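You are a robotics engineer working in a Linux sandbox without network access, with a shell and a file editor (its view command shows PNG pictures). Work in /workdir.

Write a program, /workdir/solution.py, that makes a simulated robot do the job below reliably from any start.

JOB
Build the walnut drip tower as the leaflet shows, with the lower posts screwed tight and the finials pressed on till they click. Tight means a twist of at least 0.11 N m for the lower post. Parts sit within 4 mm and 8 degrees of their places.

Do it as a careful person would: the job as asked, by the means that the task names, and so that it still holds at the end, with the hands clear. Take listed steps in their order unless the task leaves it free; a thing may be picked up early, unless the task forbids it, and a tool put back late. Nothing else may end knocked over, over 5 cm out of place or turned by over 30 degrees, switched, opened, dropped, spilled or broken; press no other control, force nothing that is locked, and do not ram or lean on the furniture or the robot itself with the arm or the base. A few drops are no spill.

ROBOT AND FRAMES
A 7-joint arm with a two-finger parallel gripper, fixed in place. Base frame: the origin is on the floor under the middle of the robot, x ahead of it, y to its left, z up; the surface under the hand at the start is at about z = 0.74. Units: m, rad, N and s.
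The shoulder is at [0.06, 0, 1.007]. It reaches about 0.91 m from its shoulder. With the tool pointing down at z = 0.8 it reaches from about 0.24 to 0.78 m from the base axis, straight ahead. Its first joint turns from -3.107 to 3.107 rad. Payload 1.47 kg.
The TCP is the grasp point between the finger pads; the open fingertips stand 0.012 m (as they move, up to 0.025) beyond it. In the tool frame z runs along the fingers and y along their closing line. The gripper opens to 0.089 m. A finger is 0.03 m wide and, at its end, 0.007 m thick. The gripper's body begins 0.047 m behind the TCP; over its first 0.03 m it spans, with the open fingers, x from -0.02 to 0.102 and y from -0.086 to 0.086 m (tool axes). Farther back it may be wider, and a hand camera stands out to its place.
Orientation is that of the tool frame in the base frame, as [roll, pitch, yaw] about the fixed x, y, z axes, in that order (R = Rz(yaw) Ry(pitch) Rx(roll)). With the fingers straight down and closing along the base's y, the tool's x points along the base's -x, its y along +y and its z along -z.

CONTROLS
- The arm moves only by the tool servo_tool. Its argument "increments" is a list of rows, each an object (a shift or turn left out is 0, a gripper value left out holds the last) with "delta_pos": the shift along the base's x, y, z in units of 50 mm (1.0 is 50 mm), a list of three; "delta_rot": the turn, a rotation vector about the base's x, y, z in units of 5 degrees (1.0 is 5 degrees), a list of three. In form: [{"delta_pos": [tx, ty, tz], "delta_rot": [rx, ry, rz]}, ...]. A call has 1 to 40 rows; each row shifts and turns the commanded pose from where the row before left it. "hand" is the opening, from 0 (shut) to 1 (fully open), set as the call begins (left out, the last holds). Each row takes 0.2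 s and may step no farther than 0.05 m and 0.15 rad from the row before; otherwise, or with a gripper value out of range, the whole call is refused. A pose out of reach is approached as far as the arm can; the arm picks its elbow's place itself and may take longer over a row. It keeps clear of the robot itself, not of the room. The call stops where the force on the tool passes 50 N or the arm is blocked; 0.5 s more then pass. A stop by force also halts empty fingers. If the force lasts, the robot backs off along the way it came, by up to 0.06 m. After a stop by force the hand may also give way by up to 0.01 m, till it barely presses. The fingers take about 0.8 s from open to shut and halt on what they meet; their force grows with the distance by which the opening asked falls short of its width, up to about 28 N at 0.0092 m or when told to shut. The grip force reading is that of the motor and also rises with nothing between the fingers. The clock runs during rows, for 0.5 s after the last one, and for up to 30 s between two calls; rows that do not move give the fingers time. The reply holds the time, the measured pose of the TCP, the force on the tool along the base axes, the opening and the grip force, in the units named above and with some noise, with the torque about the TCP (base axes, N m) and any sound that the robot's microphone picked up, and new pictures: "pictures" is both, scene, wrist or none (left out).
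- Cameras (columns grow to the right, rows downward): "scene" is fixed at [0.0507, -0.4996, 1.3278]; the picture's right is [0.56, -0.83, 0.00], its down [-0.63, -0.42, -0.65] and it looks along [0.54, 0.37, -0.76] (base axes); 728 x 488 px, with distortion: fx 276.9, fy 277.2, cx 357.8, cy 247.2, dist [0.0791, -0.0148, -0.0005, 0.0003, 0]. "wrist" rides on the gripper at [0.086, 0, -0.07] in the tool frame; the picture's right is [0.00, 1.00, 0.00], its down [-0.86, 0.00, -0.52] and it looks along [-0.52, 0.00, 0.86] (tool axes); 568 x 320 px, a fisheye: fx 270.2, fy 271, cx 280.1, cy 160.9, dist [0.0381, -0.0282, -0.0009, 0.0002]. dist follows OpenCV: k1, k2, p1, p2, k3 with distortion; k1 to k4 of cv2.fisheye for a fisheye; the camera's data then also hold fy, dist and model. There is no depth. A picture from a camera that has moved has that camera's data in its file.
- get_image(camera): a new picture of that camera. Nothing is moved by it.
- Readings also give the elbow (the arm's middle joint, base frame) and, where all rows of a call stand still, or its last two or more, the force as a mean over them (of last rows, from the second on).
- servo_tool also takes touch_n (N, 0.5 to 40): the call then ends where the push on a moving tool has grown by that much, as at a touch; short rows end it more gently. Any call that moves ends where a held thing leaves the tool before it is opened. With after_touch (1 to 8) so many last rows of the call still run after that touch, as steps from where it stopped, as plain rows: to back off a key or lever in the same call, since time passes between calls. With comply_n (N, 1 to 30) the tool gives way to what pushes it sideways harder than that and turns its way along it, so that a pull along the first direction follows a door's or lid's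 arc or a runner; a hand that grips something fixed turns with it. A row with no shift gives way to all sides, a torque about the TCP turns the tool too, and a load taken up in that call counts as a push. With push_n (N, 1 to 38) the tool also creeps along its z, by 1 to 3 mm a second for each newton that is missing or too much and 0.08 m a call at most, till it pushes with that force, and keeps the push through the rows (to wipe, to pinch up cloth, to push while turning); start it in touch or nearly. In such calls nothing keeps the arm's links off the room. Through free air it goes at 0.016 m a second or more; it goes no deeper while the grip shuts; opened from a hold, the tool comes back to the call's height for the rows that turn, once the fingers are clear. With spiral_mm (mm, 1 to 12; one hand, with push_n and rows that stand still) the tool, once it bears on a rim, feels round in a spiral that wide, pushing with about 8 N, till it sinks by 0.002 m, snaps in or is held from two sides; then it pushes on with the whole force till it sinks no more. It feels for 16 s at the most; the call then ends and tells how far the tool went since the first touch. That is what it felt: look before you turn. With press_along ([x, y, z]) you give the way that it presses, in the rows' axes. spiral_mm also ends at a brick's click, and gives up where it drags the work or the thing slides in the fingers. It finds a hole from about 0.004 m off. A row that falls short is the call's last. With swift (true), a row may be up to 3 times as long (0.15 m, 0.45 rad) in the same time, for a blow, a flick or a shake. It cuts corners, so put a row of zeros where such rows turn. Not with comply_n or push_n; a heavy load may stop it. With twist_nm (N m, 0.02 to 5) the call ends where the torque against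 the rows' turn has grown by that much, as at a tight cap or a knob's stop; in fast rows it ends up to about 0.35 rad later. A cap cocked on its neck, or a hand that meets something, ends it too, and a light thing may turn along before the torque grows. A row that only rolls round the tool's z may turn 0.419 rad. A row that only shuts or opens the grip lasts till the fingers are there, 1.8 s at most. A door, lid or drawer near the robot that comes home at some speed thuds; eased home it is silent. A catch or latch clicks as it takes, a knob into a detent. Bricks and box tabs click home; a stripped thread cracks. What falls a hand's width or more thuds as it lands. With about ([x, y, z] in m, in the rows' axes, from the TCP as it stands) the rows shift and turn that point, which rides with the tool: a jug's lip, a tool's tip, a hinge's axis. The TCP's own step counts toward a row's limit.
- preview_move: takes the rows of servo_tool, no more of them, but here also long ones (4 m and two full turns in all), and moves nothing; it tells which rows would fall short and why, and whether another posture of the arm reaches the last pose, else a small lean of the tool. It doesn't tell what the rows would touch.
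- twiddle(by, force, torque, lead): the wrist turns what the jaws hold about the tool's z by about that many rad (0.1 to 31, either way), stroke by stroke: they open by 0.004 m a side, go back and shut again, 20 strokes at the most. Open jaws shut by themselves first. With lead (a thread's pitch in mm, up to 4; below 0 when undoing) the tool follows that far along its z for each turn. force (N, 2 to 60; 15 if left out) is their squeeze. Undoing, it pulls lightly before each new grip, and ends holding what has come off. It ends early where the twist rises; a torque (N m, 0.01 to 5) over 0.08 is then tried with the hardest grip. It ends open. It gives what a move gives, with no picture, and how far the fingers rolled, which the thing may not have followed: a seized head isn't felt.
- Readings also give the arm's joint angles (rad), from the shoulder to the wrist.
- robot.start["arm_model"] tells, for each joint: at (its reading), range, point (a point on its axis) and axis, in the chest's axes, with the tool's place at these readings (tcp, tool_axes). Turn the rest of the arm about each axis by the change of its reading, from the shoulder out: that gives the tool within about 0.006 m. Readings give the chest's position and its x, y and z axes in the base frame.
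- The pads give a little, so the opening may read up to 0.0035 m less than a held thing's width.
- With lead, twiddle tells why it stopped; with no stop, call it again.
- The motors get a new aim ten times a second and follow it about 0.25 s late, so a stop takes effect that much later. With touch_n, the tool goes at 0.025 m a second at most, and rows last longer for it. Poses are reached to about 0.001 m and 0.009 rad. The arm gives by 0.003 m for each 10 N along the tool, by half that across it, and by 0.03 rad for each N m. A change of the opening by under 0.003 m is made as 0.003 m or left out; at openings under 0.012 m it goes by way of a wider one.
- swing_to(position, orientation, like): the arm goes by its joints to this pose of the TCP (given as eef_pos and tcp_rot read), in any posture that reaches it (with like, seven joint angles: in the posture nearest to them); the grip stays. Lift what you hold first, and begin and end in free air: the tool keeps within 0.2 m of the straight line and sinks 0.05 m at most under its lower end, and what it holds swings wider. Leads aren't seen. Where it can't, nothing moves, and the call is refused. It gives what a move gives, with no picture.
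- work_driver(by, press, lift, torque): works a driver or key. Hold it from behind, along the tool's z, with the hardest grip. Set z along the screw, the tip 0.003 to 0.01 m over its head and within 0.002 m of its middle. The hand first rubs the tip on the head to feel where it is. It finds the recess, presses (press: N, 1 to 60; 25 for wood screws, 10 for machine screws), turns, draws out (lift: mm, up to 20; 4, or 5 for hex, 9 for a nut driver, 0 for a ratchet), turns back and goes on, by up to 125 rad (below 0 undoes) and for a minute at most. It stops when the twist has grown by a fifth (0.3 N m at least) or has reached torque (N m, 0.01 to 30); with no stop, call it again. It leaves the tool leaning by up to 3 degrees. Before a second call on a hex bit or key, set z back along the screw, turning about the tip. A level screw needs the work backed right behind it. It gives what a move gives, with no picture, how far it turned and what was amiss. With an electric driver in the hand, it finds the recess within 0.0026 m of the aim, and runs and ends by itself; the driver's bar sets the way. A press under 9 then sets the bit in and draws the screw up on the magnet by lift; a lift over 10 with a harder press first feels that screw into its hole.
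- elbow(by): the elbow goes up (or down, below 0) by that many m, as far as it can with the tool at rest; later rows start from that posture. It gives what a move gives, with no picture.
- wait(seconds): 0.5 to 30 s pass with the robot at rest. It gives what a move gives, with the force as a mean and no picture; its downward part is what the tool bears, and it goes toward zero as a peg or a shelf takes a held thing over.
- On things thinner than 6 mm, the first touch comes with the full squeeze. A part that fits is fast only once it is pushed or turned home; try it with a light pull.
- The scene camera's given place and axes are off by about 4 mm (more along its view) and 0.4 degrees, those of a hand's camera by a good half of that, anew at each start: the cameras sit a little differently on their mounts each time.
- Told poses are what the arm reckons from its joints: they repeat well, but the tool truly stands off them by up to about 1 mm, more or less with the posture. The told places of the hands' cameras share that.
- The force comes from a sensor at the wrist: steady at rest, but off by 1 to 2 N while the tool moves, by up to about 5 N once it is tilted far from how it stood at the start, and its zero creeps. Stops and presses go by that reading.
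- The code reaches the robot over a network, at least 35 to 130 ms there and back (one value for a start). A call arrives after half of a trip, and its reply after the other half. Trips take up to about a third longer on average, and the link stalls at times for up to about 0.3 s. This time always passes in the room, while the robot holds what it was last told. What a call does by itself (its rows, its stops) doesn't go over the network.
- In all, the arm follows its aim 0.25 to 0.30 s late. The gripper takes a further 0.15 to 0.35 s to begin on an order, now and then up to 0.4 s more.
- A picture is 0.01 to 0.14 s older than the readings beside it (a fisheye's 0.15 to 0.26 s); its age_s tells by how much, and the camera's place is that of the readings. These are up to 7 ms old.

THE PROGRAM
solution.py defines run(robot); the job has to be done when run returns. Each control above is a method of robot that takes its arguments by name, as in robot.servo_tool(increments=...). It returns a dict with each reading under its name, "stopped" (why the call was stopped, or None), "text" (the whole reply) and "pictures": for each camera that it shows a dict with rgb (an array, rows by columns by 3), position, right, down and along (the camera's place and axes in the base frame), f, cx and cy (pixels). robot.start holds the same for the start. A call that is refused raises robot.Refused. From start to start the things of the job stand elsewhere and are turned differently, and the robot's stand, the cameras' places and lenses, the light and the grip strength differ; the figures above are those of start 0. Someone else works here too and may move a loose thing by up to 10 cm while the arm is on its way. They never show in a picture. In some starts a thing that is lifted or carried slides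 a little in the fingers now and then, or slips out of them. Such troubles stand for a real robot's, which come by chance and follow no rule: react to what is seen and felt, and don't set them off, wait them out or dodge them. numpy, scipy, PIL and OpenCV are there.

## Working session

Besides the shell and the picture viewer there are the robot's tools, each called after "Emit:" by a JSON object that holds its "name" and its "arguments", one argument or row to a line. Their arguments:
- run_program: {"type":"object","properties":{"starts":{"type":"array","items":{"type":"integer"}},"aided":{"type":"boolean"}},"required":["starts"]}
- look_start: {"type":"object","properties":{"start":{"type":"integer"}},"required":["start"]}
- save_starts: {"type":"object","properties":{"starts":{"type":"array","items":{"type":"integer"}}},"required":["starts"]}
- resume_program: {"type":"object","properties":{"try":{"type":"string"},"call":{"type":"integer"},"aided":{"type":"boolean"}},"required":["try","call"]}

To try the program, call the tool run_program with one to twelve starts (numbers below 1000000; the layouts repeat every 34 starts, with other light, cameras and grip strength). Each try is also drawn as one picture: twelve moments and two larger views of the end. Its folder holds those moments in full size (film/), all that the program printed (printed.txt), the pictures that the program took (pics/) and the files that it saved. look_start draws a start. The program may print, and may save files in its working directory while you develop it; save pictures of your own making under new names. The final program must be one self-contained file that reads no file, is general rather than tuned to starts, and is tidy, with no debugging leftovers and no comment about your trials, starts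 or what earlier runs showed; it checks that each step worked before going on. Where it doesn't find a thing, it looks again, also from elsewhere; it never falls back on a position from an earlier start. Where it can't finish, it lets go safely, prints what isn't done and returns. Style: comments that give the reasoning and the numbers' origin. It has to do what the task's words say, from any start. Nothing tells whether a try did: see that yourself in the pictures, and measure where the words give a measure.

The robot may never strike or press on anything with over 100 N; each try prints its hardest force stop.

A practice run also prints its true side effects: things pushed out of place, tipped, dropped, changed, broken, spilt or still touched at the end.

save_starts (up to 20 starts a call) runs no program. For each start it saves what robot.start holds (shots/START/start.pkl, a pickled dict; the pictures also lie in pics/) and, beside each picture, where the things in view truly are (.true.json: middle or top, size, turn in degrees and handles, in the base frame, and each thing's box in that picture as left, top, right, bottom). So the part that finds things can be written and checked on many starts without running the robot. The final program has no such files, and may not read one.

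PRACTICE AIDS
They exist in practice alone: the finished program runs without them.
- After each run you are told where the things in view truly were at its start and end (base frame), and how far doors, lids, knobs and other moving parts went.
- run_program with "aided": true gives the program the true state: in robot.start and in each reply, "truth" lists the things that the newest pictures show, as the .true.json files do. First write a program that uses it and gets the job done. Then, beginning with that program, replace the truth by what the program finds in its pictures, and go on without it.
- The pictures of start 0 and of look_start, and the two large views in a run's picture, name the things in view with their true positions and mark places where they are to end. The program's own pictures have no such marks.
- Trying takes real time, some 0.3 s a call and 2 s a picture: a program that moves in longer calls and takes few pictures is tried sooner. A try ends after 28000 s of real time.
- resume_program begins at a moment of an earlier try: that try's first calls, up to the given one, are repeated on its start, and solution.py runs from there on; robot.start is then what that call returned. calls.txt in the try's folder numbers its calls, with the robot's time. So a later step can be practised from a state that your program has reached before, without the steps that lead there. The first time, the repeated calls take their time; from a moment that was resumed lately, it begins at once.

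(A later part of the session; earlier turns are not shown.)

```bash
cd /workdir; cat src/10_geom.py src/20_shapes.py
```

```text
from collections import namedtuple
from itertools import product

import cv2
import numpy as np
from scipy import ndimage
from scipy.sparse.csgraph import dijkstra
from scipy.spatial.transform import Rotation

MM = 0.001
DEG = np.pi / 180
UP = np.array([0.0, 0.0, 1.0])


# ---------------------------------------------------------------- geometry

def unit(v):
    v = np.asarray(v, float)
    return v / (np.linalg.norm(v, axis=-1, keepdims=True) + 1e-12)


def cross(a, b):
    return np.array([a[1] * b[2] - a[2] * b[1], a[2] * b[0] - a[0] * b[2], a[0] * b[1] - a[1] * b[0]])


def turn(vector):
    """The rotation matrix of a rotation vector."""
    return Rotation.from_rotvec(np.asarray(vector, float)).as_matrix()


def turn_between(old, new):
    """The rotation vector that carries one orientation into another."""
    return Rotation.from_matrix(new @ old.T).as_rotvec()


def heading(angle):
    return np.array([np.cos(angle), np.sin(angle), 0.0])


def bearing(v):
    return np.arctan2(v[1], v[0])


def wrap(angle):
    return (angle + np.pi) % (2 * np.pi) - np.pi


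def angle_between(a, b):
    return np.arccos(np.clip(unit(a) @ unit(b), -1, 1))


class Pose:
    """A place and an orientation."""

    def __init__(self, p, R=None):
        self.p = np.array(p, float)
        self.R = np.eye(3) if R is None else np.array(R, float)

    def __matmul__(self, other):
        return Pose(self.p + self.R @ other.p, self.R @ other.R)

    def inverse(self):
        back = np.linalg.inv(self.R)    # unlike the transpose, this doesn't let rounding errors grow
        return Pose(-back @ self.p, back)

    def apply(self, points):
        return np.asarray(points, float) @ self.R.T + self.p

    def local(self, points):
        return (np.asarray(points, float) - self.p) @ self.R

    def shifted(self, shift):
        return Pose(self.p + shift, self.R)

    def raised(self, height):
        return self.shifted(UP * height)

    def nudged(self, six):
        """Shifted and turned about its own origin, along the outer axes."""
        return Pose(self.p + six[:3], turn(six[3:]) @ self.R)

    @property
    def axis(self):
        return self.R[:, 2]

    @property
    def tilt(self):
        return angle_between(self.axis, UP)

    @property
    def yaw(self):
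        return bearing(self.R[:, 0])


# ------------------------------------------------------------------ shapes
# Sizes are in mm, measured on the parts. A shape's origin is the middle of its
# foot when it stands as in the leaflet.

def circle(radius, height, x=0.0, spacing=4 * MM, start=0.0, end=2 * np.pi):
    """Points on a level circle or an arc of it, and their tangents."""
    count = int(round(np.clip(2 * np.pi * radius / spacing, 12, 0.18 / spacing) * (end - start) / (2 * np.pi)))
    a = start + (np.arange(count) + 0.5) * (end - start) / max(count, 1)
    c, s = np.cos(a), np.sin(a)
    return np.array([x + radius * c, radius * s, 0 * a + height]).T, np.array([-s, c, 0 * a]).T


def segment(start, end, spacing=4 * MM):
    """Points on a straight edge, and their tangents."""
    run = np.subtract(end, start)
    count = int(np.clip(round(np.linalg.norm(run) / spacing), 1, 30))
    return start + (np.arange(count)[:, None] + 0.5) / count * run, np.tile(unit(run), (count, 1))


def joined(edges):
    return tuple(np.vstack(column) for column in zip(*edges))


def from_box(beyond):
    """The signed distance from a box, given how far points lie beyond its faces."""
    return np.linalg.norm(np.maximum(beyond, 0), axis=-1) + np.minimum(beyond.max(-1), 0)


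def inner_points(shape):
    """Points inside the material: from any side, they show the part's colour."""
    box = np.random.default_rng(0).uniform(-1, 1, (4000, 3)) * [shape.radius, shape.radius, shape.height / 2]
    points = box + shape.middle
    return points[shape.distance(points) < -0.7 * MM][:150]


class Turned:
    """A part with an axis of revolution.

    outside and bore run upward as (radius, height); rims are the circles that
    show as edges in a picture.
    """
    round = True
    CELL = 0.5 * MM
    PAD = 20 * MM

    def __init__(self, name, outside, bore, rims, colour):
        self.name, self.colour = name, colour
        self.outside = np.array(outside) * MM
        self.rims = np.array(rims) * MM
        self.radius, self.height = self.outside.max(0)
        self.middle = UP * self.height / 2
        self.bound = np.hypot(self.radius, self.height / 2)
        self.edges = {spacing: joined([circle(*rim, 0, spacing) for rim in self.rims]) for spacing in (2 * MM, 4 * MM)}
        profile = np.vstack([[0, 0], self.outside, [0, self.height]])
        self.corners, self.runs = profile[:-1], np.diff(profile, axis=0)
        # Convex corners that are no rims show only where they make the silhouette.
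        self.bulges = [k for k in range(1, len(self.runs)) if np.linalg.det(self.runs[k - 1:k + 1]) > 0
                       and abs(self.rims - self.corners[k]).max(1).min() > 1.2 * MM]
        r = np.arange(0, self.radius + self.PAD, self.CELL)[:, None]
        z = np.arange(-self.PAD, self.height + self.PAD, self.CELL) + self.CELL / 2
        solid = r < np.interp(z, *self.outside.T[::-1], left=0, right=0)
        if bore:
            solid &= r >= np.interp(z, *np.array(bore).T[::-1] * MM, left=0, right=0)
        edt = ndimage.distance_transform_edt
        self.field = np.where(solid, 0.5 - edt(solid), edt(~solid) - 0.5) * self.CELL
        heights = np.union1d(self.outside[:, 1], np.arange(0, self.height, 12 * MM))
        rings = [(np.interp(h, *self.outside.T[::-1]), h) for h in heights]
        self.skin = joined([circle(*ring) for ring in rings + list(self.outside)])[0][::2]
        self.core = inner_points(self)

    def distance(self, points):
        """Signed distance of points (own frame) from the material."""
        r, z = np.hypot(points[..., 0], points[..., 1]), points[..., 2] + self.PAD
        i = np.minimum(r / self.CELL + 0.5, self.field.shape[0] - 1).astype(int)
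        j = np.clip(z / self.CELL, 0, self.field.shape[1] - 1).astype(int)
        beyond = np.hypot(np.maximum(r - self.radius, 0),
                          np.maximum(abs(points[..., 2] - self.height / 2) - self.height / 2, 0))
        return np.where(beyond > self.PAD, beyond, self.field[i, j])

    def contour(self, eye):
        """The rims, and the lines where the surface turns away from the eye."""
        spacing = (2 if np.linalg.norm(eye - self.middle) < 0.2 else 4) * MM
        (r, z), (dr, dz), toward = self.corners.T, self.runs.T, bearing(eye)
        facing = np.arccos(np.clip((r * dz + dr * (eye[2] - z)) / (np.hypot(*eye[:2]) * dz + 1e-12), -1, 1))
        edges = [self.edges[spacing]]
        for side in (-1, 1):
            for k in np.flatnonzero((dz > 2 * MM) & (abs(np.cos(facing)) < 0.95)):
                out = heading(toward + side * facing[k])
                start = out * r[k] + UP * z[k]
                edges.append(segment(start, start + out * dr[k] + UP * dz[k], spacing))
            edges += [circle(r[k], z[k], 0, spacing, *sorted(toward + side * facing[k - 1:k + 1])) for k in self.bulges]
        return joined(edges)

    def depth_below(self, axis):
        """How far the part reaches below its origin when its axis points this way."""
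        return max(self.outside @ [np.hypot(*axis[:2]), -axis[2]])


class Board:
    """A flat, oblong part; rims are circles on it as (radius, height, x)."""
    round = False

    def __init__(self, name, size, rims, colour, hole=0.0, inset=0.0):
        self.name, self.colour, self.hole = name, colour, hole * MM
        self.half = np.array(size) * MM / 2
        self.height = size[2] * MM
        self.radius = np.hypot(*self.half[:2])
        self.middle = UP * self.height / 2
        self.bound = np.linalg.norm(self.half)
        self.rims = np.array(rims).reshape(-1, 3) * MM
        x, y, z = *(self.half[:2] - inset * MM), self.height - inset * MM
        corners = np.array([(x, y, z), (-x, y, z), (-x, -y, z), (x, -y, z)])
        sides = [segment(a, b) for a, b in zip(corners, np.roll(corners, 1, 0))]
        self.edges = joined(sides + [circle(*rim) for rim in self.rims])
        top = joined(sides)[0][::2]
        self.skin = np.vstack([top, top * [1, 1, 0]])
        self.core = inner_points(self)

    def distance(self, points):
        box = from_box(abs(points - self.middle) - self.half)
        return np.maximum(box, self.hole - np.hypot(points[..., 0], points[..., 1]))

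    def contour(self, eye):
        return self.edges

    def depth_below(self, axis):
        return 0.0


class Tray(Board):
    """A shallow tray: a floor within a thin rim with round corners."""
    FLOOR = 6 * MM
    RIM = 2.7 * MM
    CORNER = 12 * MM

    def beyond(self, points):
        """How far points lie outside the rim, seen from above."""
        q = abs(points[..., :2]) - self.half[:2] + self.CORNER
        return from_box(q) - self.CORNER

    def distance(self, points):
        beyond, z = self.beyond(points), points[..., 2]
        return np.minimum(from_box(np.stack([abs(beyond + self.RIM / 2) - self.RIM / 2, z - self.height], -1)),
                          from_box(np.stack([beyond, z - self.FLOOR], -1)))

    def contour(self, eye):
        points, tangents = self.edges
        straight = (abs(points[:, :2]) < self.half[:2] - self.CORNER).any(1)
        points, tangents = points[straight], tangents[straight]
        return joined([(points, tangents), (points + self.RIM * np.cross(tangents, UP), tangents)])


POST_X = 72 * MM        # studs and shelf holes lie this far from the middle

BASE = Board("base", (190, 120, 18), [(44.7, 20.5, 0), (42.1, 20.5, 0)], "wood", inset=0.4)
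TRAY = Tray("tray", (270, 329.4, 16.5), [], "tray")
SHELF = Board("shelf", (184, 58, 10), [(22, 10, 0), (5.5, 10, 72), (5.5, 10, -72)], "wood", hole=22)
LOWER_POST = Turned("lower post", [(9.9, 0), (9.9, 122), (4.9, 122), (4.9, 156), (3.5, 157.5)], [],
                    [(10, 121.8), (5, 155.8), (3.5, 157.7)], "wood brass")
UPPER_POST = Turned("upper post", [(9.8, 0), (9.9, 128), (4.9, 128), (4.9, 147), (3.5, 148.5)], [],
                    [(10, 128.2), (4.9, 129), (5, 147), (3.5, 148.7)], "dark brass")
CARAFE = Turned("carafe", [(38, 0), (38.5, 3), (40.2, 30), (40.5, 52), (24.6, 78), (24.6, 100.5)],
                [(36.5, 4), (38.5, 52), (22.6, 78), (22.6, 100.5)], [(38.5, 3), (24.3, 100.5), (22.5, 100.3)], "glass")
COVER = Turned("carafe cover", [(20, 0), (20, 8), (27, 8), (27, 15)], [(8, 0), (8, 15)],
               [(27, 9), (27, 15), (8, 15)], "dark")
RING = Turned("seat ring", [(21.7, 0), (21.7, 8.5), (27, 8.5), (27, 16)], [(18.5, 0), (18.5, 16)],
              [(27, 9.3), (27, 15.8), (18.4, 15.7), (18.6, 1.2)], "white")
BREW_GLASS = Turned("brew glass", [(3, 0), (3, 10), (17.3, 12), (17.3, 19), (27.8, 25.5), (27.8, 94.5)],
                    [(15, 22), (25.6, 28), (25.6, 94.5)], [(27.3, 25.2), (28, 94.5), (25.6, 94.5)], "glass")
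FILTER = Turned("stone filter", [(23.2, 0), (24, 4.5), (2.4, 4.5), (2.4, 45), (6, 45), (6, 57), (4.5, 58.5)], [],
                [(23.8, 4.4), (20.6, 6), (6, 57), (4.4, 58.5)], "white stone")
DISH = Turned("shower dish", [(24.5, 0), (24.5, 6), (29.3, 6), (29.3, 16.2)],
              [(23, 2), (23, 7), (28, 8), (28, 16.2)], [(29.3, 6.4), (29.3, 16.3)], "copper glint")
FINIAL = Turned("finial", [(10.1, 0), (10.4, 5), (10.4, 11.5), (10, 16), (6.5, 22)], [],
                [(10.3, 6), (6.6, 21.8)], "brass glint")
VALVE = Turned("drip valve", [(2.7, 0), (2.7, 8), (5, 8), (5, 27), (17.5, 27), (17.5, 40), (24, 40), (24, 48.2)],
               [(15.5, 30), (15.5, 48.2)], [(24, 48.2), (15.6, 47.2)], "brass glint")
WATER_GLASS = Turned("water glass", [(12.8, 0), (12.8, 14), (28.4, 25.5), (29.5, 96)],
                     [(11.5, 16), (27, 27), (27.7, 96)], [(28.5, 26), (29.7, 96), (27.7, 96)], "glass")
LID = Turned("lid", [(27, 0), (27, 6.5), (30.5, 6.5), (30.7, 10.6), (9, 13.5), (9, 27.3)], [],
             [(30.7, 10.7), (8.9, 13.5), (9, 27.2)], "wood")
HOLDERS = [Turned("holder", [(radius, 0), (radius, height)], [(radius - 3.5, 0), (radius - 3.5, height)],
                  [(radius, 0), (radius, height), (radius - 3.5, height)], "holder")
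           for radius, height in ((22.5, 22), (23, 39), (18, 10))]
# What the posts and the shelves rest in or on, on their trays.
COLLAR = Turned("collar", [(14, 0), (14, 12)], [(11, 0), (11, 12)], [(14, 12)], None)
RIBS = Board("ribs", (96, 44, 7), [], None)
BASE.hub = Turned("brass ring", [(42, 17), (42, 20.5)], [], BASE.rims[:, :2] / MM, "wood")
SHELF.hub = Turned("shelf hole", [(29, 6.5), (29, 10)], [(22, 6.5), (22, 10)], [(22, 10)], "wood")


class Thing:
    """A shape at a place in the room."""

    def __init__(self, shape, pose):
        self.shape, self.pose = shape, pose

    @property
    def middle(self):
        return self.pose.apply(self.shape.middle)

    def distance(self, points):
        return self.shape.distance(self.pose.local(points))
```

```bash
cd /workdir; cat src/30_arm.py src/40_sight.py
```

```text
# ----------------------------------------------------------- hand and arm

TABLE = 0.74
SHOULDER = np.array([0.06, 0.0, 1.007])
FULL_OPENING = 0.089
FLIP = np.diag([1.0, -1.0, -1.0])
# The hand camera in the tool frame; its columns are right, down and along.
LENS = Pose([0.086, 0, -0.07], [[0, -0.8556, -0.5176], [1, 0, 0], [0, -0.5176, 0.8556]])
LENS_TILT = 31.2 * DEG


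def hand_pose(p, yaw, lean=0.0, roll=0.0):
    """The hand pointing down, its camera on the side yaw; a lean lifts the camera."""
    return Pose(p, Rotation.from_euler("ZYX", [yaw, -lean, roll]).as_matrix() @ FLIP)


def hand_angles(pose):
    yaw, pitch, roll = Rotation.from_matrix(pose.R @ FLIP).as_euler("ZYX")
    return yaw, -pitch, roll


def outward(p):
    return bearing(p - SHOULDER)


def tip_depth(width):
    """How far the fingertips stand beyond the TCP: they swing on 55 mm links."""
    return np.sqrt(0.055 ** 2 - (width / 2 - 0.009) ** 2) - 0.030


def hand_balls(width):
    """The hand as balls (x, y, z, radius) in the tool frame; the fingertips come first."""
    tip, pad = tip_depth(width), width / 2
    # Along their edges the points are so close that a tray's rim can't pass between them.
    edges = [(x, 0) for x in np.linspace(-0.015, 0.015, 9)] + list(product((-0.015, 0.015), np.arange(4, 21, 4) * MM))
    balls = [(x, side * (pad + y), tip - z, 0.0) for side in (-1, 1)
             for x, z in edges + [(0, 0.007), (0, 0.014)] for y in (0, 0.007 + z / 6)]
    for side in (-1, 1):
        for x in (-0.01, 0, 0.01):
            balls += [(x, side * (pad + 0.006), tip - 0.025, 0.006), (x, side * (pad + 0.009), tip - 0.039, 0.009)]
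        balls += [(0, side * (pad + 0.016), tip - 0.058, 0.016), (0, side * (pad + 0.028), tip - 0.08, 0.015)]
    balls += [(0, y, -0.07, 0.024) for y in (-0.032, -0.011, 0.011, 0.032)]
    balls += [(0, y, z, 0.036) for y in (-0.02, 0.02) for z in (-0.095, -0.13)]
    balls += [(0, 0, z, 0.044) for z in (-0.17, -0.21, -0.25)]
    balls += [(-0.043, 0, -0.088, 0.024), (-0.043, 0, -0.113, 0.024)]          # sensor box
    balls += [(0.05, 0, -0.115, 0.012), (0.07, 0, -0.10, 0.012), (0.093, 0, -0.081, 0.025)]  # camera
    return np.array(balls)


def postures(poses):
    """For each pose: the joint angles with the elbow up, the arm's spare reach, and balls along its links.

    Link lengths are those of robot.start["arm_model"]. The wrist lies 0.247 m
    behind the TCP and 0.076 m to the side, in the plane of forearm and tool.
    """
    def dot(a, b):
        return (a * b).sum(1)

    def link(slope):
        return out * np.sin(slope)[:, None] + UP * np.cos(slope)[:, None]

    upper, fore = np.hypot(0.0525, 0.293), np.hypot(0.0775, 0.3425)
    p, x, z = np.array([(pose.p - SHOULDER, pose.R[:, 0], pose.axis) for pose in poses]).swapaxes(0, 1)
    forearm = unit(p * [1, 1, 0])
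    for _ in range(8):
        side = unit(forearm - dot(forearm, z)[:, None] * z)
        wrist = p - 0.247 * z - 0.076 * side
        out, span = unit(wrist * [1, 1, 0]), np.linalg.norm(wrist, axis=1)
        slope, d = np.arccos(wrist[:, 2] / span), np.clip(span, 0.06, upper + fore)
        first = slope - np.arccos(np.minimum(1, (upper ** 2 + d * d - fore ** 2) / (2 * upper * d)))
        second = slope + np.arccos(np.minimum(1, (fore ** 2 + d * d - upper ** 2) / (2 * fore * d))) + 0.2225
        before, forearm = forearm, link(second)
    normal, hinge = np.cross(UP, out), np.cross(side, z)
    q = np.array([bearing(out.T), first - 0.1773, 0 * first, second - first + 0.1773,
                  np.arctan2(dot(np.cross(normal, hinge), forearm), dot(normal, hinge)),
                  np.arccos(np.clip(dot(forearm, z), -1, 1)), np.arctan2(dot(np.cross(side, x), z), dot(side, x))])
    # Keep off the joints' limits and the straight wrist, where the arm has to whirl.
    usable = ((q[3] < 3.08) & (abs(q[4]) < 1.9) & (q[5] > 0.3) & (q[5] < 2.9) & (abs(q[6]) < 2.9)
              & (dot(before, forearm) > np.cos(0.05)))
    elbow = upper * link(first)
    links = SHOULDER + np.concatenate([np.linspace(0 * elbow, elbow, 5, axis=1), np.linspace(elbow, wrist, 7, axis=1)], 1)
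    return Postures(q.T, np.where(usable, upper + fore - span, -1.0), np.dstack([links, np.full(links.shape[:2], 0.07)]))


Postures = namedtuple("Postures", "angles spare links")


def to_polar(pose):
    """Bearing, distance and height from the shoulder's axis, and the hand's angles to that bearing."""
    yaw, lean, roll = hand_angles(pose)
    v = pose.p - SHOULDER
    return np.array([bearing(v), np.hypot(*v[:2]), pose.p[2], wrap(yaw - bearing(v)), lean, roll])


def from_polar(c):
    p = SHOULDER * [1, 1, 0] + heading(c[0]) * c[1] + UP * c[2]
    return hand_pose(p, c[0] + c[3], c[4], c[5])


def polar_span(a, b):
    """The length of the way between two polar poses, and the hand's turn on it."""
    d = b - a
    return (np.linalg.norm([d[0] * max(a[1], b[1]), d[1], d[2]]),
            np.linalg.norm([d[0] + d[3], d[4], d[5]]) + abs(d[5]) / 2)


def arc(start, end, step, swing=0.14):
    """Poses from start to end that go round the shoulder and never wind the wrist past its stop."""
    a, b = to_polar(start), to_polar(end)
    count = int(np.ceil(max(*np.divide(polar_span(a, b), (step, swing)), 1e-6)))
    return [from_polar(a + (b - a) * k / count) for k in range(1, count + 1)]


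def backed(hand, distance):
    return hand.shifted(-hand.axis * distance)


def detours(end):
    """Places by which to leave or reach a pose: higher, nearer the robot, with the hand as it is or straight."""
    c = to_polar(end)
    heights = [c[2] + 0.025, c[2] + 0.06] + [z for z in (0.94, 1.01, 1.08, 1.15, 1.22, 1.3) if z > c[2] + 0.08]
    radii = [c[1]] + [r for r in (c[1] - 0.04, 0.55, 0.45, 0.32) if r < c[1] - 0.03]
    attitudes = [c[3:]] + [[0, lean, 0] for lean in (0, 0.5) if np.linalg.norm(c[3:] - [0, lean, 0]) > 0.45]
    return ([backed(end, 0.04), backed(end, 0.08)]
            + [from_polar([c[0], r, z, *angles]) for z, r, angles in product(heights, radii, attitudes)])


def line(start, end, step):
    shift, swing = end.p - start.p, turn_between(start.R, end.R)
    count = int(np.ceil(max(np.linalg.norm(shift) / step, np.linalg.norm(swing) / 0.14, 1e-6)))
    return [start.nudged(np.r_[shift, swing] * k / count) for k in range(1, count + 1)]


class Trouble(Exception):
    """A step did not go as it should."""


class Room:
    """What the arm has to keep clear of."""

    def __init__(self):
        self.fixtures, self.loose, self.tower = [], [], []

    @property
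    def things(self):
        return self.fixtures + self.loose + self.tower

    def gaps(self, poses, balls, ignore=()):
        """For each pose, how near the arm and the hand's balls come to anything, up to 5 cm; -1 out of reach."""
        arm = postures(poses)
        centres = np.hstack([[pose.apply(balls[:, :3]) for pose in poses], arm.links[..., :3]])
        radii = np.hstack([np.tile(balls[:, 3], (len(poses), 1)), arm.links[..., 3]])
        gaps = np.minimum(0.05, centres[..., 2] - radii - TABLE)
        low, high = centres.min((0, 1)) - 0.12, centres.max((0, 1)) + 0.12
        for thing in self.things:
            middle, bound = thing.middle, thing.shape.bound
            if thing not in ignore and (low < middle + bound).all() and (high > middle - bound).all():
                near = ((centres - middle) ** 2).sum(-1) < (bound + radii + 0.05) ** 2
                gaps[near] = np.minimum(gaps[near], thing.distance(centres[near]) - radii[near])
        return np.where(arm.spare > 0.001, gaps.min(1), -1.0)

    def gap(self, poses, balls, ignore=()):
        return self.gaps(poses, balls, ignore).min()

    def route(self, start, goal, balls, ignore=()):
        """The legs of a short, free way, or None. Legs are checked only once the shortest way leads over them."""
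        ends = np.array([start.p, goal.p])
        tight = np.maximum(self.gaps([start, goal], balls, ignore), -0.004)

        def toll(poses):
            """A way may be as tight as its ends are there; farther on it needs 8 mm, and should have 3 cm."""
            gaps = self.gaps(poses, balls, ignore)
            away = np.linalg.norm(np.array([pose.p for pose in poses])[:, None] - ends, axis=2)
            needed = np.minimum(0.008, (np.minimum(0.7 * tight, tight - MM) + 0.15 * away).min(1))
            wanted = np.minimum(0.03, (tight + 0.3 * away).min(1))
            return np.inf if (gaps < needed).any() else 25 * max(0, (wanted - gaps).max())

        if toll(arc(start, goal, 0.012, 0.07)) == 0:
            return [(start, goal)]
        stops = [start, goal] + [pose for end in (start, goal) for pose in detours(end) if toll([pose]) < 0.4]
        polar = [to_polar(stop) for stop in stops]
        costs = np.array([[np.dot(polar_span(a, b), (1, 0.08)) + 0.02 for a in polar] for b in polar])
        checked = set()
        while len(checked) < 2500:
            lengths, before = dijkstra(costs, indices=0, return_predecessors=True)
            if np.isinf(lengths[1]):
                break
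            way = [1]
            while way[0]:
                way.insert(0, before[way[0]])
            legs = [leg for leg in zip(way, way[1:]) if leg not in checked]
            if not legs:
                return [(stops[a], stops[b]) for a, b in zip(way, way[1:])]
            for a, b in legs:
                checked |= {(a, b), (b, a)}
                # Most legs that fail do so grossly, which a coarse look shows sooner.
                extra = toll(arc(stops[a], stops[b], 0.06, 0.4))
                costs[a, b] = costs[b, a] = costs[a, b] + (extra if np.isinf(extra) else toll(arc(stops[a], stops[b], 0.012, 0.07)))
        return None


class Arm:
    """The robot's controls, in terms of poses.

    Rows move the commanded pose, and the joints settle up to 0.6 mm off it, now
    to this side, now to that. So aim, the estimate of that pose, follows the
    readings only slowly; going by each reading would double the scatter.
    """

    def __init__(self, robot):
        self.robot, self.heard = robot, ""
        self.read(robot.start)

    def read(self, reply, aim=None):
        self.reply = reply
        self.pose = Pose(reply["eef_pos"], Rotation.from_euler("xyz", reply["tcp_rot"]).as_matrix())
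        self.width = reply["gripper_width"]
        self.force = np.array(reply.get("mean force", reply["wrist_force"]))
        self.stopped = reply["stopped"]
        self.heard += "".join(row for row in reply["text"].splitlines() if row.startswith("heard"))
        self.aim = self.pose
        if aim and not self.stopped:
            miss = np.r_[self.pose.p - aim.p, turn_between(aim.R, self.pose.R)]
            if np.linalg.norm(miss[:3]) < 2.5 * MM and np.linalg.norm(miss[3:]) < 0.02:
                self.aim = aim.nudged(0.3 * miss)

    def follow(self, poses, rest=0, width=None, look=False, **options):
        """Go through poses, one row each, then rest for some rows. True if nothing stopped the arm."""
        poses = list(poses)
        poses += [poses[-1] if poses else self.aim] * rest
        if width is not None:
            options["hand"] = float(np.clip(width / FULL_OPENING, 0, 1))
        while poses:
            part, poses = poses[:40], poses[40:]
            rows = [{} if new is old else {"delta_pos": ((new.p - old.p) / 0.05).tolist(),
                                           "delta_rot": (turn_between(old.R, new.R) / (5 * DEG)).tolist()}
                    for old, new in zip([self.aim] + part, part)]
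            if look and not poses:
                options["pictures"] = "wrist"
            self.read(self.robot.servo_tool(increments=rows, **options), part[-1])
            if self.stopped:
                return False
            if poses:
                poses[:1] = line(self.aim, poses[0], 0.048)
        return True

    def straight(self, goal, step=0.02, **options):
        return self.follow(line(self.aim, goal, step), **options)

    def shift(self, by, step=0.02, **options):
        return self.straight(self.aim.shifted(by), step, **options)

    def grip(self, width, **options):
        self.follow([], rest=1, width=width, **options)

    def unwind(self, pose):
        """Go to a pose by the joints, into the posture with which the ways are planned."""
        orientation = Rotation.from_matrix(pose.R).as_euler("xyz")
        self.read(self.robot.swing_to(position=pose.p.tolist(), orientation=orientation.tolist(),
                                      like=postures([pose]).angles[0].tolist()))

    def lift_elbow(self):
        """Long moves let the elbow drift sideways, and the ways are planned with it on top."""
        if np.linalg.norm(self.reply["elbow"] - postures([self.pose]).links[0, 4, :3]) > 0.06:
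            self.read(self.robot.elbow(by=0.15))


# ---------------------------------------------------------------- pictures

class Camera:
    """What all hand pictures of a run share: the mount's error and the colour balance."""

    def __init__(self):
        self.fix = np.zeros(6)
        self.gain = np.ones(3, np.float32)


class View:
    """A picture of the hand camera."""
    ZOOM = 2            # the edge field has this many cells to a pixel

    def __init__(self, camera, picture, hand, width):
        self.camera, self.picture, self.hand, self.width = camera, picture, hand, width
        self.told = Pose(picture["position"], np.column_stack([picture[k] for k in ("right", "down", "along")]))
        self.rgb = picture["rgb"]
        # The square root evens out the grain and gives dark parts their due.
        self.tone = 16 * np.sqrt(self.rgb + np.float32(8))
        self.clear, self.tint, self.fields = self.clear_pixels(), None, None
        self.grain = np.median(abs(self.tensor())[self.clear > 0])

    def lens(self, fix=None):
        fix = self.camera.fix if fix is None else fix
        return self.told @ Pose(fix[:3], turn(fix[3:]))

    def project(self, points, lens=None):
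        x, y, z = np.moveaxis((lens or self.lens()).local(points), -1, 0)
        picture, r = self.picture, np.hypot(x, y) + 1e-12
        t = np.minimum(np.arctan2(r, z), 1.4)
        scale = t * np.polyval([*picture["dist"][::-1], 1], t * t) / r
        return np.stack([picture["cx"] + picture["f"] * scale * x, picture["cy"] + picture["fy"] * scale * y], -1)

    def clear_pixels(self):
        """The pixels that show the room: inside the image circle and not on a finger."""
        rows, columns = self.rgb.shape[:2]
        clear = np.zeros((rows, columns), np.uint8)
        cv2.circle(clear, (int(self.picture["cx"]), int(self.picture["cy"])), int(1.04 * self.picture["f"]), 1, -1)
        for block in finger_blocks(self.width):
            outline = cv2.convexHull(self.project(self.hand.apply(block)).astype(np.int32))
            cv2.fillConvexPoly(clear, outline, 0)
        return cv2.erode(clear, np.ones((5, 5), np.uint8), borderValue=0)

    def at(self, image, uv, how=cv2.INTER_LINEAR):
        uv = uv.astype(np.float32)
        if uv.ndim == 2:
            return cv2.remap(image, uv[None], None, how)[0]
        return cv2.remap(image, uv, None, how)

    def shows(self, uv):
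        return self.at(self.clear, uv, cv2.INTER_NEAREST) > 0

    def colours(self, uv):
        return self.at(self.rgb, uv) * self.camera.gain

    def tensor(self):
        """The squared gradient as a complex number, so with twice its direction."""
        smooth = cv2.GaussianBlur(self.tone, None, 0.6)
        return ((cv2.Scharr(smooth, -1, 1, 0) + 1j * cv2.Scharr(smooth, -1, 0, 1)) ** 2).mean(-1) / 32 ** 2

    def field(self, tint):
        """For finding a part of this colour: the edges, and where the colour shows.

        An edge's strength saturates, so that weak ones count too; glass makes
        none but weak ones. The doubled direction makes light-to-dark and
        dark-to-light alike, and lets grain and cloth average out.
        """
        if tint != self.tint:
            edges = self.tensor()
            square = abs(edges)
            edges *= self.clear / (square + 3 * self.grain)
            if tint == "glass":
                edges *= faintness(np.sqrt(ndimage.maximum_filter(square, 3)))
            edges = cv2.resize(np.dstack([edges.real, edges.imag]) * 127, None, fx=self.ZOOM, fy=self.ZOOM)
            mask = self.clear * tinted(self.rgb * self.camera.gain, tint)
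            self.tint = tint
            self.fields = np.rint(edges).astype(np.int8), np.kron(mask, np.ones((self.ZOOM,) * 2, np.uint8))
        return self.fields


def faintness(slope):
    """1 for an edge that glass could make, falling to 0 for stronger ones."""
    return 1 / (1 + (slope / 13) ** 4)


def finger_blocks(width):
    """The fingers and their links as convex sets of corners in the tool frame, for masking pictures."""
    tip, pad = tip_depth(width), width / 2
    sections = [(0.015, pad, pad + 0.007, tip), (0.015, pad, pad + 0.013, tip - 0.03),
                (0.016, pad, pad + 0.024, tip - 0.04), (0.018, 0, 0.055, -0.065), (0.03, 0, 0.06, -0.09)]
    return [np.array([(x, side * y, z) for half, inner, outer, z in pair for x in (-half, 0, half)
                      for y in np.linspace(inner, outer, 3)])
            for side in (-1, 1) for pair in zip(sections, sections[1:])]


# Colours, with the table balanced to TABLE_GREEN, as bounds on
# brightness, log(red / green) and log(green / blue).
TABLE_GREEN = np.float32([100, 125, 100])
TINTS = {"table": [(45, -0.32, 0.14), (200, -0.16, 0.32)],
         "tray": [(30, -0.26, -0.12), (190, -0.08, 0.09)],
         "wood": [(20, 0.10, 0.18), (170, 0.40, 0.60)],
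         "white": [(125, -0.14, 0.0), (500, 0.06, 0.28)],
         "dark": [(0, -0.30, -0.10), (92, 0.08, 0.30)],
         "holder": [(0, -0.45, -0.35), (125, -0.05, 0.12)],
         "glass": [(60, -0.22, 0.06), (500, 0.0, 0.20)],
         "stone": [(60, -0.10, 0.08), (500, 0.08, 0.34)],
         "glint": [(215, -0.25, 0.10), (500, 0.30, 1.00)],
         "any": [(0, -9, -9), (999, 9, 9)],
         "copper": [(30, 0.08, 0.22), (500, 1.20, 1.20)],
         "brass": [(25, -0.10, 0.42), (500, 0.30, 3.00)]}


def tinted(colours, tint):
    """Which colours have the tint, or one of several that it names."""
    logs = np.log(colours + 1)
    marks = np.stack([colours.mean(-1), logs[..., 0] - logs[..., 1], logs[..., 1] - logs[..., 2]], -1)
    return np.any([((marks >= TINTS[name][0]) & (marks <= TINTS[name][1])).all(-1) for name in tint.split()], 0)


def tint_of(thing):
    """Standing glass takes any colour from behind it; lying, it shows as a pale veil."""
    return "any" if thing.shape.colour == "glass" and thing.pose.tilt < 0.3 else thing.shape.colour


def hidden(points, eye, blockers):
    """Which points lie behind one of the opaque blockers, seen from the eye."""
    rays, behind = unit(eye - points), np.zeros(len(points), bool)
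    for thing in blockers:
        if thing.shape.colour in ("glass", None):
            continue
        bound, offset = thing.shape.bound, thing.middle - points
        along = (offset * rays).sum(1)
        near = np.flatnonzero((along > -bound) & ((offset ** 2).sum(1) - along ** 2 < bound ** 2) & ~behind)
        if len(near):
            steps = np.maximum(along[near] - bound, 1.5 * MM)[:, None] + np.arange(0, 2 * bound, 2.5 * MM)
            inside = thing.distance(points[near, None] + steps[..., None] * rays[near, None])
            behind[near] = inside.min(1) < -0.6 * MM
    return behind


def outline(things, view, others=()):
    """The points of the things' edges that a picture should show, and their tangents."""
    eye, edges = view.lens().p, []
    for thing in things:
        points, tangents = thing.shape.contour(thing.pose.local(eye))
        edges.append((thing.pose.apply(points), tangents @ thing.pose.R.T))
    points, tangents = joined(edges)
    keep = view.shows(view.project(points))
    keep[keep] = ~hidden(points[keep], eye, [*things, *others])
    return points[keep], tangents[keep]


def find_edges(view, points, tangents, reach, glass):
    """The picture's edges within reach (pixels) across an outline: places, normals, weights, offsets."""
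    uv = view.project(points)
    along = unit(view.project(points + 1e-4 * tangents) - uv)
    normal = along[:, ::-1] * [1, -1]
    steps = np.arange(-reach - 2, reach + 2.01, 0.25)
    across = uv[:, None] + steps[:, None] * normal[:, None]
    strips = [view.at(view.tone, across + side * along[:, None], cv2.INTER_CUBIC) for side in (-1, 0, 1)]
    slope = np.linalg.norm(ndimage.gaussian_filter1d(sum(strips) / 3, 2.2, axis=1, order=1), axis=2) * 4
    askew = np.linalg.norm(ndimage.gaussian_filter1d(strips[2] - strips[0], 2.2, axis=1), axis=2) / 2
    peak = (slope >= np.roll(slope, 1, 1)) & (slope > np.roll(slope, -1, 1)) & (abs(steps) <= reach)
    strength = peak * view.shows(across) * slope ** 2 / (slope ** 2 + 4 * askew ** 2 + 4 * view.grain)
    if glass:
        strength *= 0.3 + 0.7 * faintness(slope)
    best = np.clip((strength * np.exp(-(steps / reach) ** 2)).argmax(1), 1, len(steps) - 2)
    rows = np.arange(len(uv))
    a, b, c = (slope[rows, best + k] for k in (-1, 0, 1))
    offset = steps[best] + 0.25 * np.clip(0.5 * (a - c) / np.minimum(a - 2 * b + c, -1e-6), -1, 1)
    return uv + offset[:, None] * normal, normal, strength[rows, best], offset


def fit(things, views, spread, others=(), reaches=(4, 3, 2, 1.5, 1.2), mount=None, pivot=None):
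    """Move the things as one so that their outlines meet the pictures' edges.

    spread holds how far they may be off: three shifts and three turns in the frame
    of pivot, or else about the first one's middle. With mount, a like spread for
    the camera, its error is found as well. Returns the moved things, and the
    share of their outlines that then lies on edges.
    """
    camera, pivot = views[0].camera, pivot or Pose(things[0].middle)
    glass = tint_of(things[0]) == "glass"
    sigma = np.r_[spread, np.zeros(6) if mount is None else mount]
    free, x, told = np.flatnonzero(sigma), np.zeros(12), camera.fix

    def motion(x):
        return pivot @ Pose(x[:3], turn(x[3:6])) @ pivot.inverse()

    def sightings(reach):
        moved = [Thing(thing.shape, motion(x) @ thing.pose) for thing in things]
        seen = []
        for view in views:
            points, tangents = outline(moved, view, others)
            if len(points):
                seen.append((view, motion(x).local(points), *find_edges(view, points, tangents, reach, glass)))
        return moved, seen

    def misses(x):
        move = motion(x)
        return np.concatenate([((view.project(move.apply(points), view.lens(told + x[6:])) - uv) * normal).sum(1)
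                               for view, points, uv, normal, _, _ in seen])

    for reach in reaches:
        _, seen = sightings(reach)
        if not seen:
            return things, 0.0
        strength = np.concatenate([s[4] for s in seen])
        miss = misses(x)
        slopes = np.column_stack([(misses(x + np.eye(12)[k] * sigma[k] * 0.01) - miss) / 0.01 for k in free])
        step = np.zeros(len(free))
        for _ in range(4):
            # Neighbouring points err alike, so each counts as if it were a whole pixel unsure.
            weight = strength / (1 + ((miss + slopes @ step) / (0.35 * reach)) ** 2)
            step = -np.linalg.solve(slopes.T @ (weight[:, None] * slopes) + np.eye(len(free)),
                                    slopes.T @ (weight * miss) + x[free] / sigma[free])
        x[free] += step * sigma[free]
        camera.fix = told + x[6:]
    moved, seen = sightings(1.2)
    hits = [strength * np.exp(-offset ** 2) for *_, strength, offset in seen]
    return moved, sum(h.sum() for h in hits) / (sum(map(len, hits)) + 10)


def best_views(views, point, count):
    """The pictures that show a point largest and most squarely."""
    def merit(view):
        around = point + 0.025 * np.array([(0, 0, 0), (1, 0, 0), (-1, 0, 0), (0, 1, 0), (0, -1, 0)])
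        line_of_sight = view.told.p - point
        return view.shows(view.project(around)).mean() * line_of_sight[2] / (line_of_sight @ line_of_sight)
    merits = np.array([merit(view) for view in views])
    return [views[k] for k in np.argsort(-merits)[:count] if merits[k] > max(0.3 * merits.max(), 0)]


def match(thing, views, offsets):
    """How well a thing's outline and colour fit the pictures, for each of some small offsets."""
    def look_up(image, points):
        uv = view.project(points + MM * np.eye(4, 3, -1)[:, None])
        moved = uv[0] + np.tensordot(offsets / MM, uv[1:] - uv[0], 1)
        cells = ((moved + 0.5) * view.ZOOM).astype(np.int32)
        rows = image.reshape(image.shape[0] * image.shape[1], -1)
        return rows.take(cells[..., 1] * image.shape[1] + cells[..., 0], 0, mode="clip").reshape(len(offsets), -1)

    edge_sum, colour_sum, count = np.zeros(len(offsets)), 0, 10
    for view in views:
        points, tangents = outline([thing], view)
        if len(points):
            edges, mask = view.field(tint_of(thing))
            facing = -(unit(view.project(points + 1e-4 * tangents) - view.project(points)) @ [1, -1j]) ** 2
            edge_sum += look_up(edges, points) @ np.c_[facing.real, -facing.imag].astype(np.float32).ravel() / 127
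            colour_sum += look_up(mask, thing.pose.apply(thing.shape.core[:50])).mean(1) * len(points)
            count += len(points)
    return edge_sum / count * (0.3 + 0.7 * (colour_sum / count) ** 2)
```

```bash
cd /workdir; cat src/50_find.py src/60_plan.py
```

```text
# ------------------------------------------------------------ finding parts

class Chart:
    """The table from above: for each cell and colour, the share of the pictures that show it there."""
    CELL = 3 * MM
    CORNER = np.array([-0.25, -0.9, TABLE + 0.008])

    def __init__(self, views):
        x, y = np.mgrid[0:1.25:self.CELL, 0:1.8:self.CELL]
        self.points = self.CORNER + np.stack([x, y, 0 * x], -1)
        seen, votes = np.zeros(x.shape), {tint: np.zeros(x.shape, np.float32) for tint in TINTS}
        for view in views:
            uv = view.project(self.points)
            weight = view.shows(uv) * unit(view.told.p - self.points)[..., 2] ** 2
            seen += weight
            colours = view.colours(uv)
            for tint in TINTS:
                votes[tint] += weight * tinted(colours, tint)
        self.seen = seen > 0.1
        for tint in TINTS:
            votes[tint] *= self.seen / (seen + 1e-6)
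        self.share = votes

    def disc(self, diameter):
        return cv2.getStructuringElement(cv2.MORPH_ELLIPSE, (int(diameter / self.CELL) | 1,) * 2)

    def patches(self, mask, least_width):
        """The outlines of a mask's patches, largest first."""
        mask = cv2.morphologyEx(mask.astype(np.uint8), cv2.MORPH_OPEN, self.disc(least_width))
        outlines = cv2.findContours(mask, cv2.RETR_EXTERNAL, cv2.CHAIN_APPROX_SIMPLE)[0]
        return sorted(outlines, key=cv2.contourArea, reverse=True)

    def table_top(self):
        """The table: the rectangle round the green patches."""
        green = [patch for patch in self.patches(self.share["table"] > 0.6, 0.04)
                 if cv2.contourArea(patch) * self.CELL ** 2 > 0.008]
        if not green:
            raise Trouble("the table is nowhere to be seen")
        pose, size = self.rectangle(np.vstack(green))
        return Thing(Board("table", [*size / MM, 200], [], None), pose)

    def rectangle(self, patch):
        """The pose of the rectangle round a patch, with y along its length, and its size."""
        (y, x), (along_y, along_x), angle = cv2.minAreaRect(patch)
        yaw = (90 * (along_x > along_y) - angle) * DEG
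        return (Pose([*self.CORNER[:2] + self.CELL * np.array([x, y]), TABLE], turn(UP * yaw)),
                np.sort([along_x, along_y]) * self.CELL)

    def trays(self, table):
        patches = self.patches((self.share["tray"] > 0.4) & (table.distance(self.points) < 0), 0.009)
        return [Thing(TRAY, pose) for pose, size in map(self.rectangle, patches)
                if abs(size - 2 * TRAY.half[:2]).max() < 0.06]

    def clutter(self, table, known):
        """Boxes round whatever else takes up a hand's width of the table."""
        other = (table.distance(self.points) < 0) & self.seen & (self.share["table"] < 0.1)
        for thing in known:
            other[other] = thing.distance(self.points[other]) > 0.012
        return [Thing(Board("bin", [*size / MM, 100], [], None), pose)
                for pose, size in map(self.rectangle, self.patches(other, 0.09))]

    def spots(self, tint, table):
        """Places, one tile apart, near which a part of this colour may be."""
        area = table.distance(self.points) < 0
        if tint != "glass":
            area = area & (sum(self.share[name] for name in tint.split()) > 0.35)
        step = int(TILE / self.CELL)
        near = cv2.dilate((area & self.seen).astype(np.uint8), np.ones((step + 4, step + 4), np.uint8))
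        return self.points[::step, ::step][near[::step, ::step] > 0]


TILE = 0.045
OFFSETS = np.array([(x, y, 0) for x in np.arange(-0.024, 0.025, 0.002) for y in np.arange(-0.024, 0.025, 0.002)])


def resting(shape, tilt, yaw, spot):
    """The shape with its middle over a spot and its lowest point on it."""
    R = turn(UP * yaw) @ turn([0, tilt, 0])
    return Thing(shape, Pose(spot - R @ shape.middle * [1, 1, 0] + UP * shape.depth_below(R[:, 2]), R))


def gleam_share(thing, views, others):
    """How much of a glass's mouth shows as a line that is brighter than both its sides."""
    points, tangents = circle(thing.shape.outside[-1, 0] - 1 * MM, thing.shape.height)
    points, tangents, hits, count = thing.pose.apply(points), tangents @ thing.pose.R.T, 0, 10
    for view in views:
        uv = view.project(points)
        along = unit(view.project(points + 1e-4 * tangents) - uv)
        line, *sides = (sum(view.at(view.tone, uv + k * along + side * along[:, ::-1] * [1, -1]).mean(-1)
                            for k in (-1.5, 0, 1.5)) / 3 for side in (0, -2.5, 2.5))
        shown = view.shows(uv) & ~hidden(points, view.told.p, others)
        hits, count = hits + (shown & (line > np.maximum(*sides) + 0.5)).sum(), count + shown.sum()
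    return hits / count


def colour_share(thing, views, others=()):
    """How much of the thing shows in its own colour."""
    points, hits, count = thing.pose.apply(thing.shape.core), 0, 1
    for view in views:
        uv = view.project(points)
        shown = view.shows(uv) & ~hidden(points, view.told.p, others)
        hits, count = hits + (tinted(view.colours(uv), thing.shape.colour) & shown).sum(), count + shown.sum()
    return hits / count


def settle(thing, views, others=(), shift=0.004, lean=0.03):
    """Fit a thing that is roughly placed, and rate the result by its edges and its colour."""
    near = best_views(views, thing.middle, 4)
    if not near:
        return thing, 0.0
    (thing,), support = fit([thing], near, [shift] * 3 + [lean, lean, max(lean, 0.03)], others)
    if tint_of(thing) == "any":
        return thing, support * min(1.0, gleam_share(thing, near, others) / 0.55)
    return thing, support * min(1.0, colour_share(thing, near, others) / 0.9) ** 2


def search(shape, views, spots, tilts, others=(), keep=6):
    """The best fits of a shape that rests near one of the spots at one of the tilts, as (rating, thing)."""
    guesses = []
    for spot in spots:
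        near = best_views(views, spot + UP * min(shape.radius, shape.height / 2), 3)
        for tilt in tilts:
            if not shape.round:
                # A board's round middle is found first, then the way it is turned.
                score = match(Thing(shape.hub, Pose(spot)), near, OFFSETS)
                if score.max() > 0.08:
                    turned = [resting(shape, 0, yaw, spot + OFFSETS[score.argmax()])
                              for yaw in np.arange(0, np.pi, 3 * DEG)]
                    guesses += [(match(thing, near, OFFSETS[:1] * 0)[0], thing) for thing in turned]
                continue
            for yaw in np.arange(0, 2 * np.pi, 15 * DEG) if np.sin(tilt) > 0.01 else [0]:
                thing = resting(shape, tilt, yaw, spot)
                score = match(thing, near, OFFSETS)
                guesses.append((score.max(), Thing(shape, thing.pose.shifted(OFFSETS[score.argmax()]))))
    found, tried = [], []
    for _, thing in sorted(guesses, key=lambda guess: -guess[0]):
        if len(found) < keep and not any(np.linalg.norm(thing.middle - old.middle) < 0.012
                                         and angle_between(thing.pose.axis, old.pose.axis) < 0.4 for old in tried):
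            tried.append(thing)
            found.append(settle(thing, views, others, lean=0.03 if np.sin(thing.pose.tilt) < 0.01 else 0.15)[::-1])
    return sorted(found, key=lambda pair: -pair[0])


def measure_hold(view, held):
    """How a part sits in the fingers: as expected, or else slid and swung between the pads.

    Poses are in the tool frame. Returns the pose, whether the part has slid, and how well it fits.
    """
    hand, shape = view.hand, held.shape
    pinch = hand @ Pose([0, 0, tip_depth(view.width) - 0.005])
    expected = Thing(shape, hand @ held.pose)
    (kept,), support = fit([expected], [view], [0.0007, 0.0006, 0.0005, 0.005, 0.008, 0.005], pivot=pinch)
    across = hand.R[:, 1]
    down = unit(across * across[2] - UP)
    steps = np.arange(-4, 4.1, 0.5) * MM
    offsets = np.array([down * d + cross(down, across) * s for d in steps for s in steps[3:-3]])
    guesses = []
    for slide, swing in product((0, 0.008, 0.016, 0.024), np.arange(-24, 25, 2) * DEG):
        pose = (pinch.nudged(np.r_[down * slide, across * swing]) @ pinch.inverse()) @ expected.pose
        # Of poses that look alike, the one that asks for the least sideways creep and swing is the likeliest.
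        score = match(Thing(shape, pose), [view], offsets) * (1 - 30 * abs(offsets @ cross(down, across)) - 0.25 * abs(swing))
        guesses.append((score.max(), Thing(shape, pose.shifted(offsets[score.argmax()]))))
    fits = [fit([guess], [view], [0.001, 0.0006, 0.002, 0.005, 0.03, 0.005], pivot=pinch)
            for _, guess in sorted(guesses, key=lambda guess: -guess[0])[:4]]
    (moved,), better = max(fits, key=lambda result: result[1])
    # One picture hardly tells a shift along its line of sight, so sideways creep needs clear proof.
    motion = moved.pose @ expected.pose.inverse()
    creep = abs((motion.apply(pinch.p) - pinch.p) @ cross(down, across))
    ends = np.array([0 * UP, shape.height * UP])
    slid = (better > support + 0.01 + 30 * creep
            and np.linalg.norm(moved.pose.apply(ends) - kept.pose.apply(ends), axis=1).max() > 1.5 * MM)
    return hand.inverse() @ (moved if slid else kept).pose, slid, max(support, better)


# --------------------------------------------------------- choosing a grasp

# Where a part is pinched, in mm: the width there, the height of that place, and
# how far the fingertips may reach past it (the deepest hold first).
# The rubber ring would squash across, so it is taken by its wall, off its axis:
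# the edges of the 30 mm finger inside meet the bore 11 mm from the middle.
Band = namedtuple("Band", "width height depths asides off", defaults=[(0, 5, -5, 9, -9), 0])
BANDS = {LOWER_POST: [Band(20, 120, (20, 14))], UPPER_POST: [Band(20, 126, (20, 14))],
         CARAFE: [Band(49.5, 97, (16, 11))], COVER: [Band(54, 14, (10, 6))],
         SHELF: [Band(58, 8, (10, 6))], RING: [Band(15.7, 14, (4, 3), (0,), 19.1)],
         BREW_GLASS: [Band(56, 86, (16, 10))], FILTER: [Band(12, 56, (10, 7))],
         DISH: [Band(59, 15, (11, 7))], 
         FINIAL: [Band(21, 11, (9, 6)), Band(21, 14, (6, 4, 2.5), (0, 6, -6, 9, -9, -11, -13))],
         VALVE: [Band(48, 46, (9, 5)), Band(35, 33, (5, 3))],
         WATER_GLASS: [Band(59, 88, (16, 10))], LID: [Band(18, 26, (11, 7))]}

# hand: the hand's pose in the part's frame. back: how far it draws back to be clear of the part.
Grasp = namedtuple("Grasp", "hand width opening back balls cost")
Plan = namedtuple("Plan", "thing grasp pick cost")


def padded_balls(width):
    """The hand with a margin of 4 mm on all but the fingers, whose place is known best."""
    balls = hand_balls(width)
    balls[balls[:, 3] > 0.01, 3] += 4 * MM
    return balls


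def grasps(shape, leans):
    """The ways to hold a part, the best first: upright, deep, and in the middle of the pads."""
    options = []
    for order, band in enumerate(BANDS[shape]):
        width = band.width * MM
        for lean, depth, aside, play, along in product(leans, band.depths, band.asides, (12, 6),
                                                       (0,) if shape.round else (0, -30)):
            # Off the middle of the pads, the fingers keep away from a wall, or their lower corner from the floor.
            pinch = np.array([aside * MM, 0, tip_depth(width) - depth * MM])
            hand = hand_pose([along * MM, band.off * MM, band.height * MM], 0, lean)
            hand = hand.shifted(-hand.R @ pinch)
            cost = (abs(lean) / (25 * DEG) + 0.3 * band.depths.index(depth) + abs(aside / 12) ** 2 + 0.3 * (play < 12)
                    + order + abs(along) / 60)
            options.append((cost, hand, width, width + play * MM))
    for cost, hand, width, opening in sorted(options, key=lambda option: option[0]):
        balls = hand_balls(width + 2 * MM)
        if (shape.distance(hand.apply(balls[:, :3])) - balls[:, 3]).min() > 0:
            back = tip_depth(opening) - hand.local(shape.skin)[:, 2].min() + 0.018
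            yield Grasp(hand, width, opening, back, np.vstack([padded_balls(width), padded_balls(opening)]), cost)


def spins(shape, pose):
    """The poses that are one and the same for this part, and in which the fingers close on the level."""
    if not shape.round:
        return [pose, pose @ Pose([0, 0, 0], turn(UP * np.pi))]
    if np.sin(pose.tilt) < 0.15:
        return [pose @ Pose([0, 0, 0], turn(UP * yaw)) for yaw in np.arange(0, 6.2, 7.5 * DEG)]
    R = turn(UP * bearing(pose.axis)) @ turn([0, pose.tilt, 0])
    return [Pose(pose.p, R), Pose(pose.p, R @ turn(UP * np.pi))]


def best_hold(room, poses, grasp, lift, ignore):
    """Of a part's poses, the one that suits the hand best, as (cost, pose); None if none does."""
    hands = [pose @ grasp.hand for pose in poses]
    arm = postures(hands)
    costs = 0.12 * abs(arm.angles[:, 6]) + 0.1 * abs(arm.angles[:, 4]) + np.maximum(0, 1 - arm.spare / 0.02)
    usable = [k for k in np.argsort(costs) if arm.spare[k] > 0.003 and hands[k].axis[2] < 0.05]
    if not usable:
        return None
    best = None
    for k in np.array(usable)[room.gaps([hands[k] for k in usable], grasp.balls, ignore) > 0.8 * MM]:
        if best and costs[k] >= best[0]:
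            break
        # A little higher the floor no longer counts, and what is left is the room at the sides.
        ways = [hands[k].raised(h) for h in np.linspace(0.008, lift, int(lift / 0.012) + 2)]
        ways += [backed(hands[k], d) for d in np.linspace(0.012, grasp.back, int(grasp.back / 0.012) + 1)]
        gap = room.gap(ways, grasp.balls, ignore)
        cost = costs[k] + 2 * max(0, 1 - gap / (8 * MM))
        if gap > 0.8 * MM and (not best or cost < best[0]):
            best = cost, poses[k]
    return best


def skin_balls(thing):
    skin = thing.pose.apply(thing.shape.skin)
    return np.c_[skin, np.zeros(len(skin))]


def plan_move(room, thing, lift, places, hover, leans):
    """One grasp that serves both for taking a thing and for setting it in one of the places; or None."""
    best, dead_ends = Plan(None, None, None, np.inf), 0
    for grasp in grasps(thing.shape, leans):
        if grasp.cost + 0.3 >= best.cost or dead_ends > 5:
            break
        pick = best_hold(room, spins(thing.shape, thing.pose), grasp, lift, [thing])
        place = pick and best_hold(room, places, grasp, hover, [thing])
        if place and grasp.cost + pick[0] + place[0] < best.cost:
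            laden = np.vstack([padded_balls(grasp.width), skin_balls(Thing(thing.shape, grasp.hand.inverse()))])
            if room.route(pick[1].raised(lift) @ grasp.hand, place[1].raised(hover) @ grasp.hand, laden, [thing]):
                best = Plan(thing, grasp, pick[1], grasp.cost + pick[0] + place[0])
            else:
                dead_ends += 1
    return best if best.thing else None


def respun(shape, pose, like):
    """The same pose of a part, spun about its axis to be as near as possible to another."""
    if shape.round:
        return Pose(pose.p, turn(cross(like.axis, pose.axis) / np.sinc(angle_between(like.axis, pose.axis) / np.pi)) @ like.R)
    return max(spins(shape, pose), key=lambda spun: spun.R[:, 0] @ like.R[:, 0])
```

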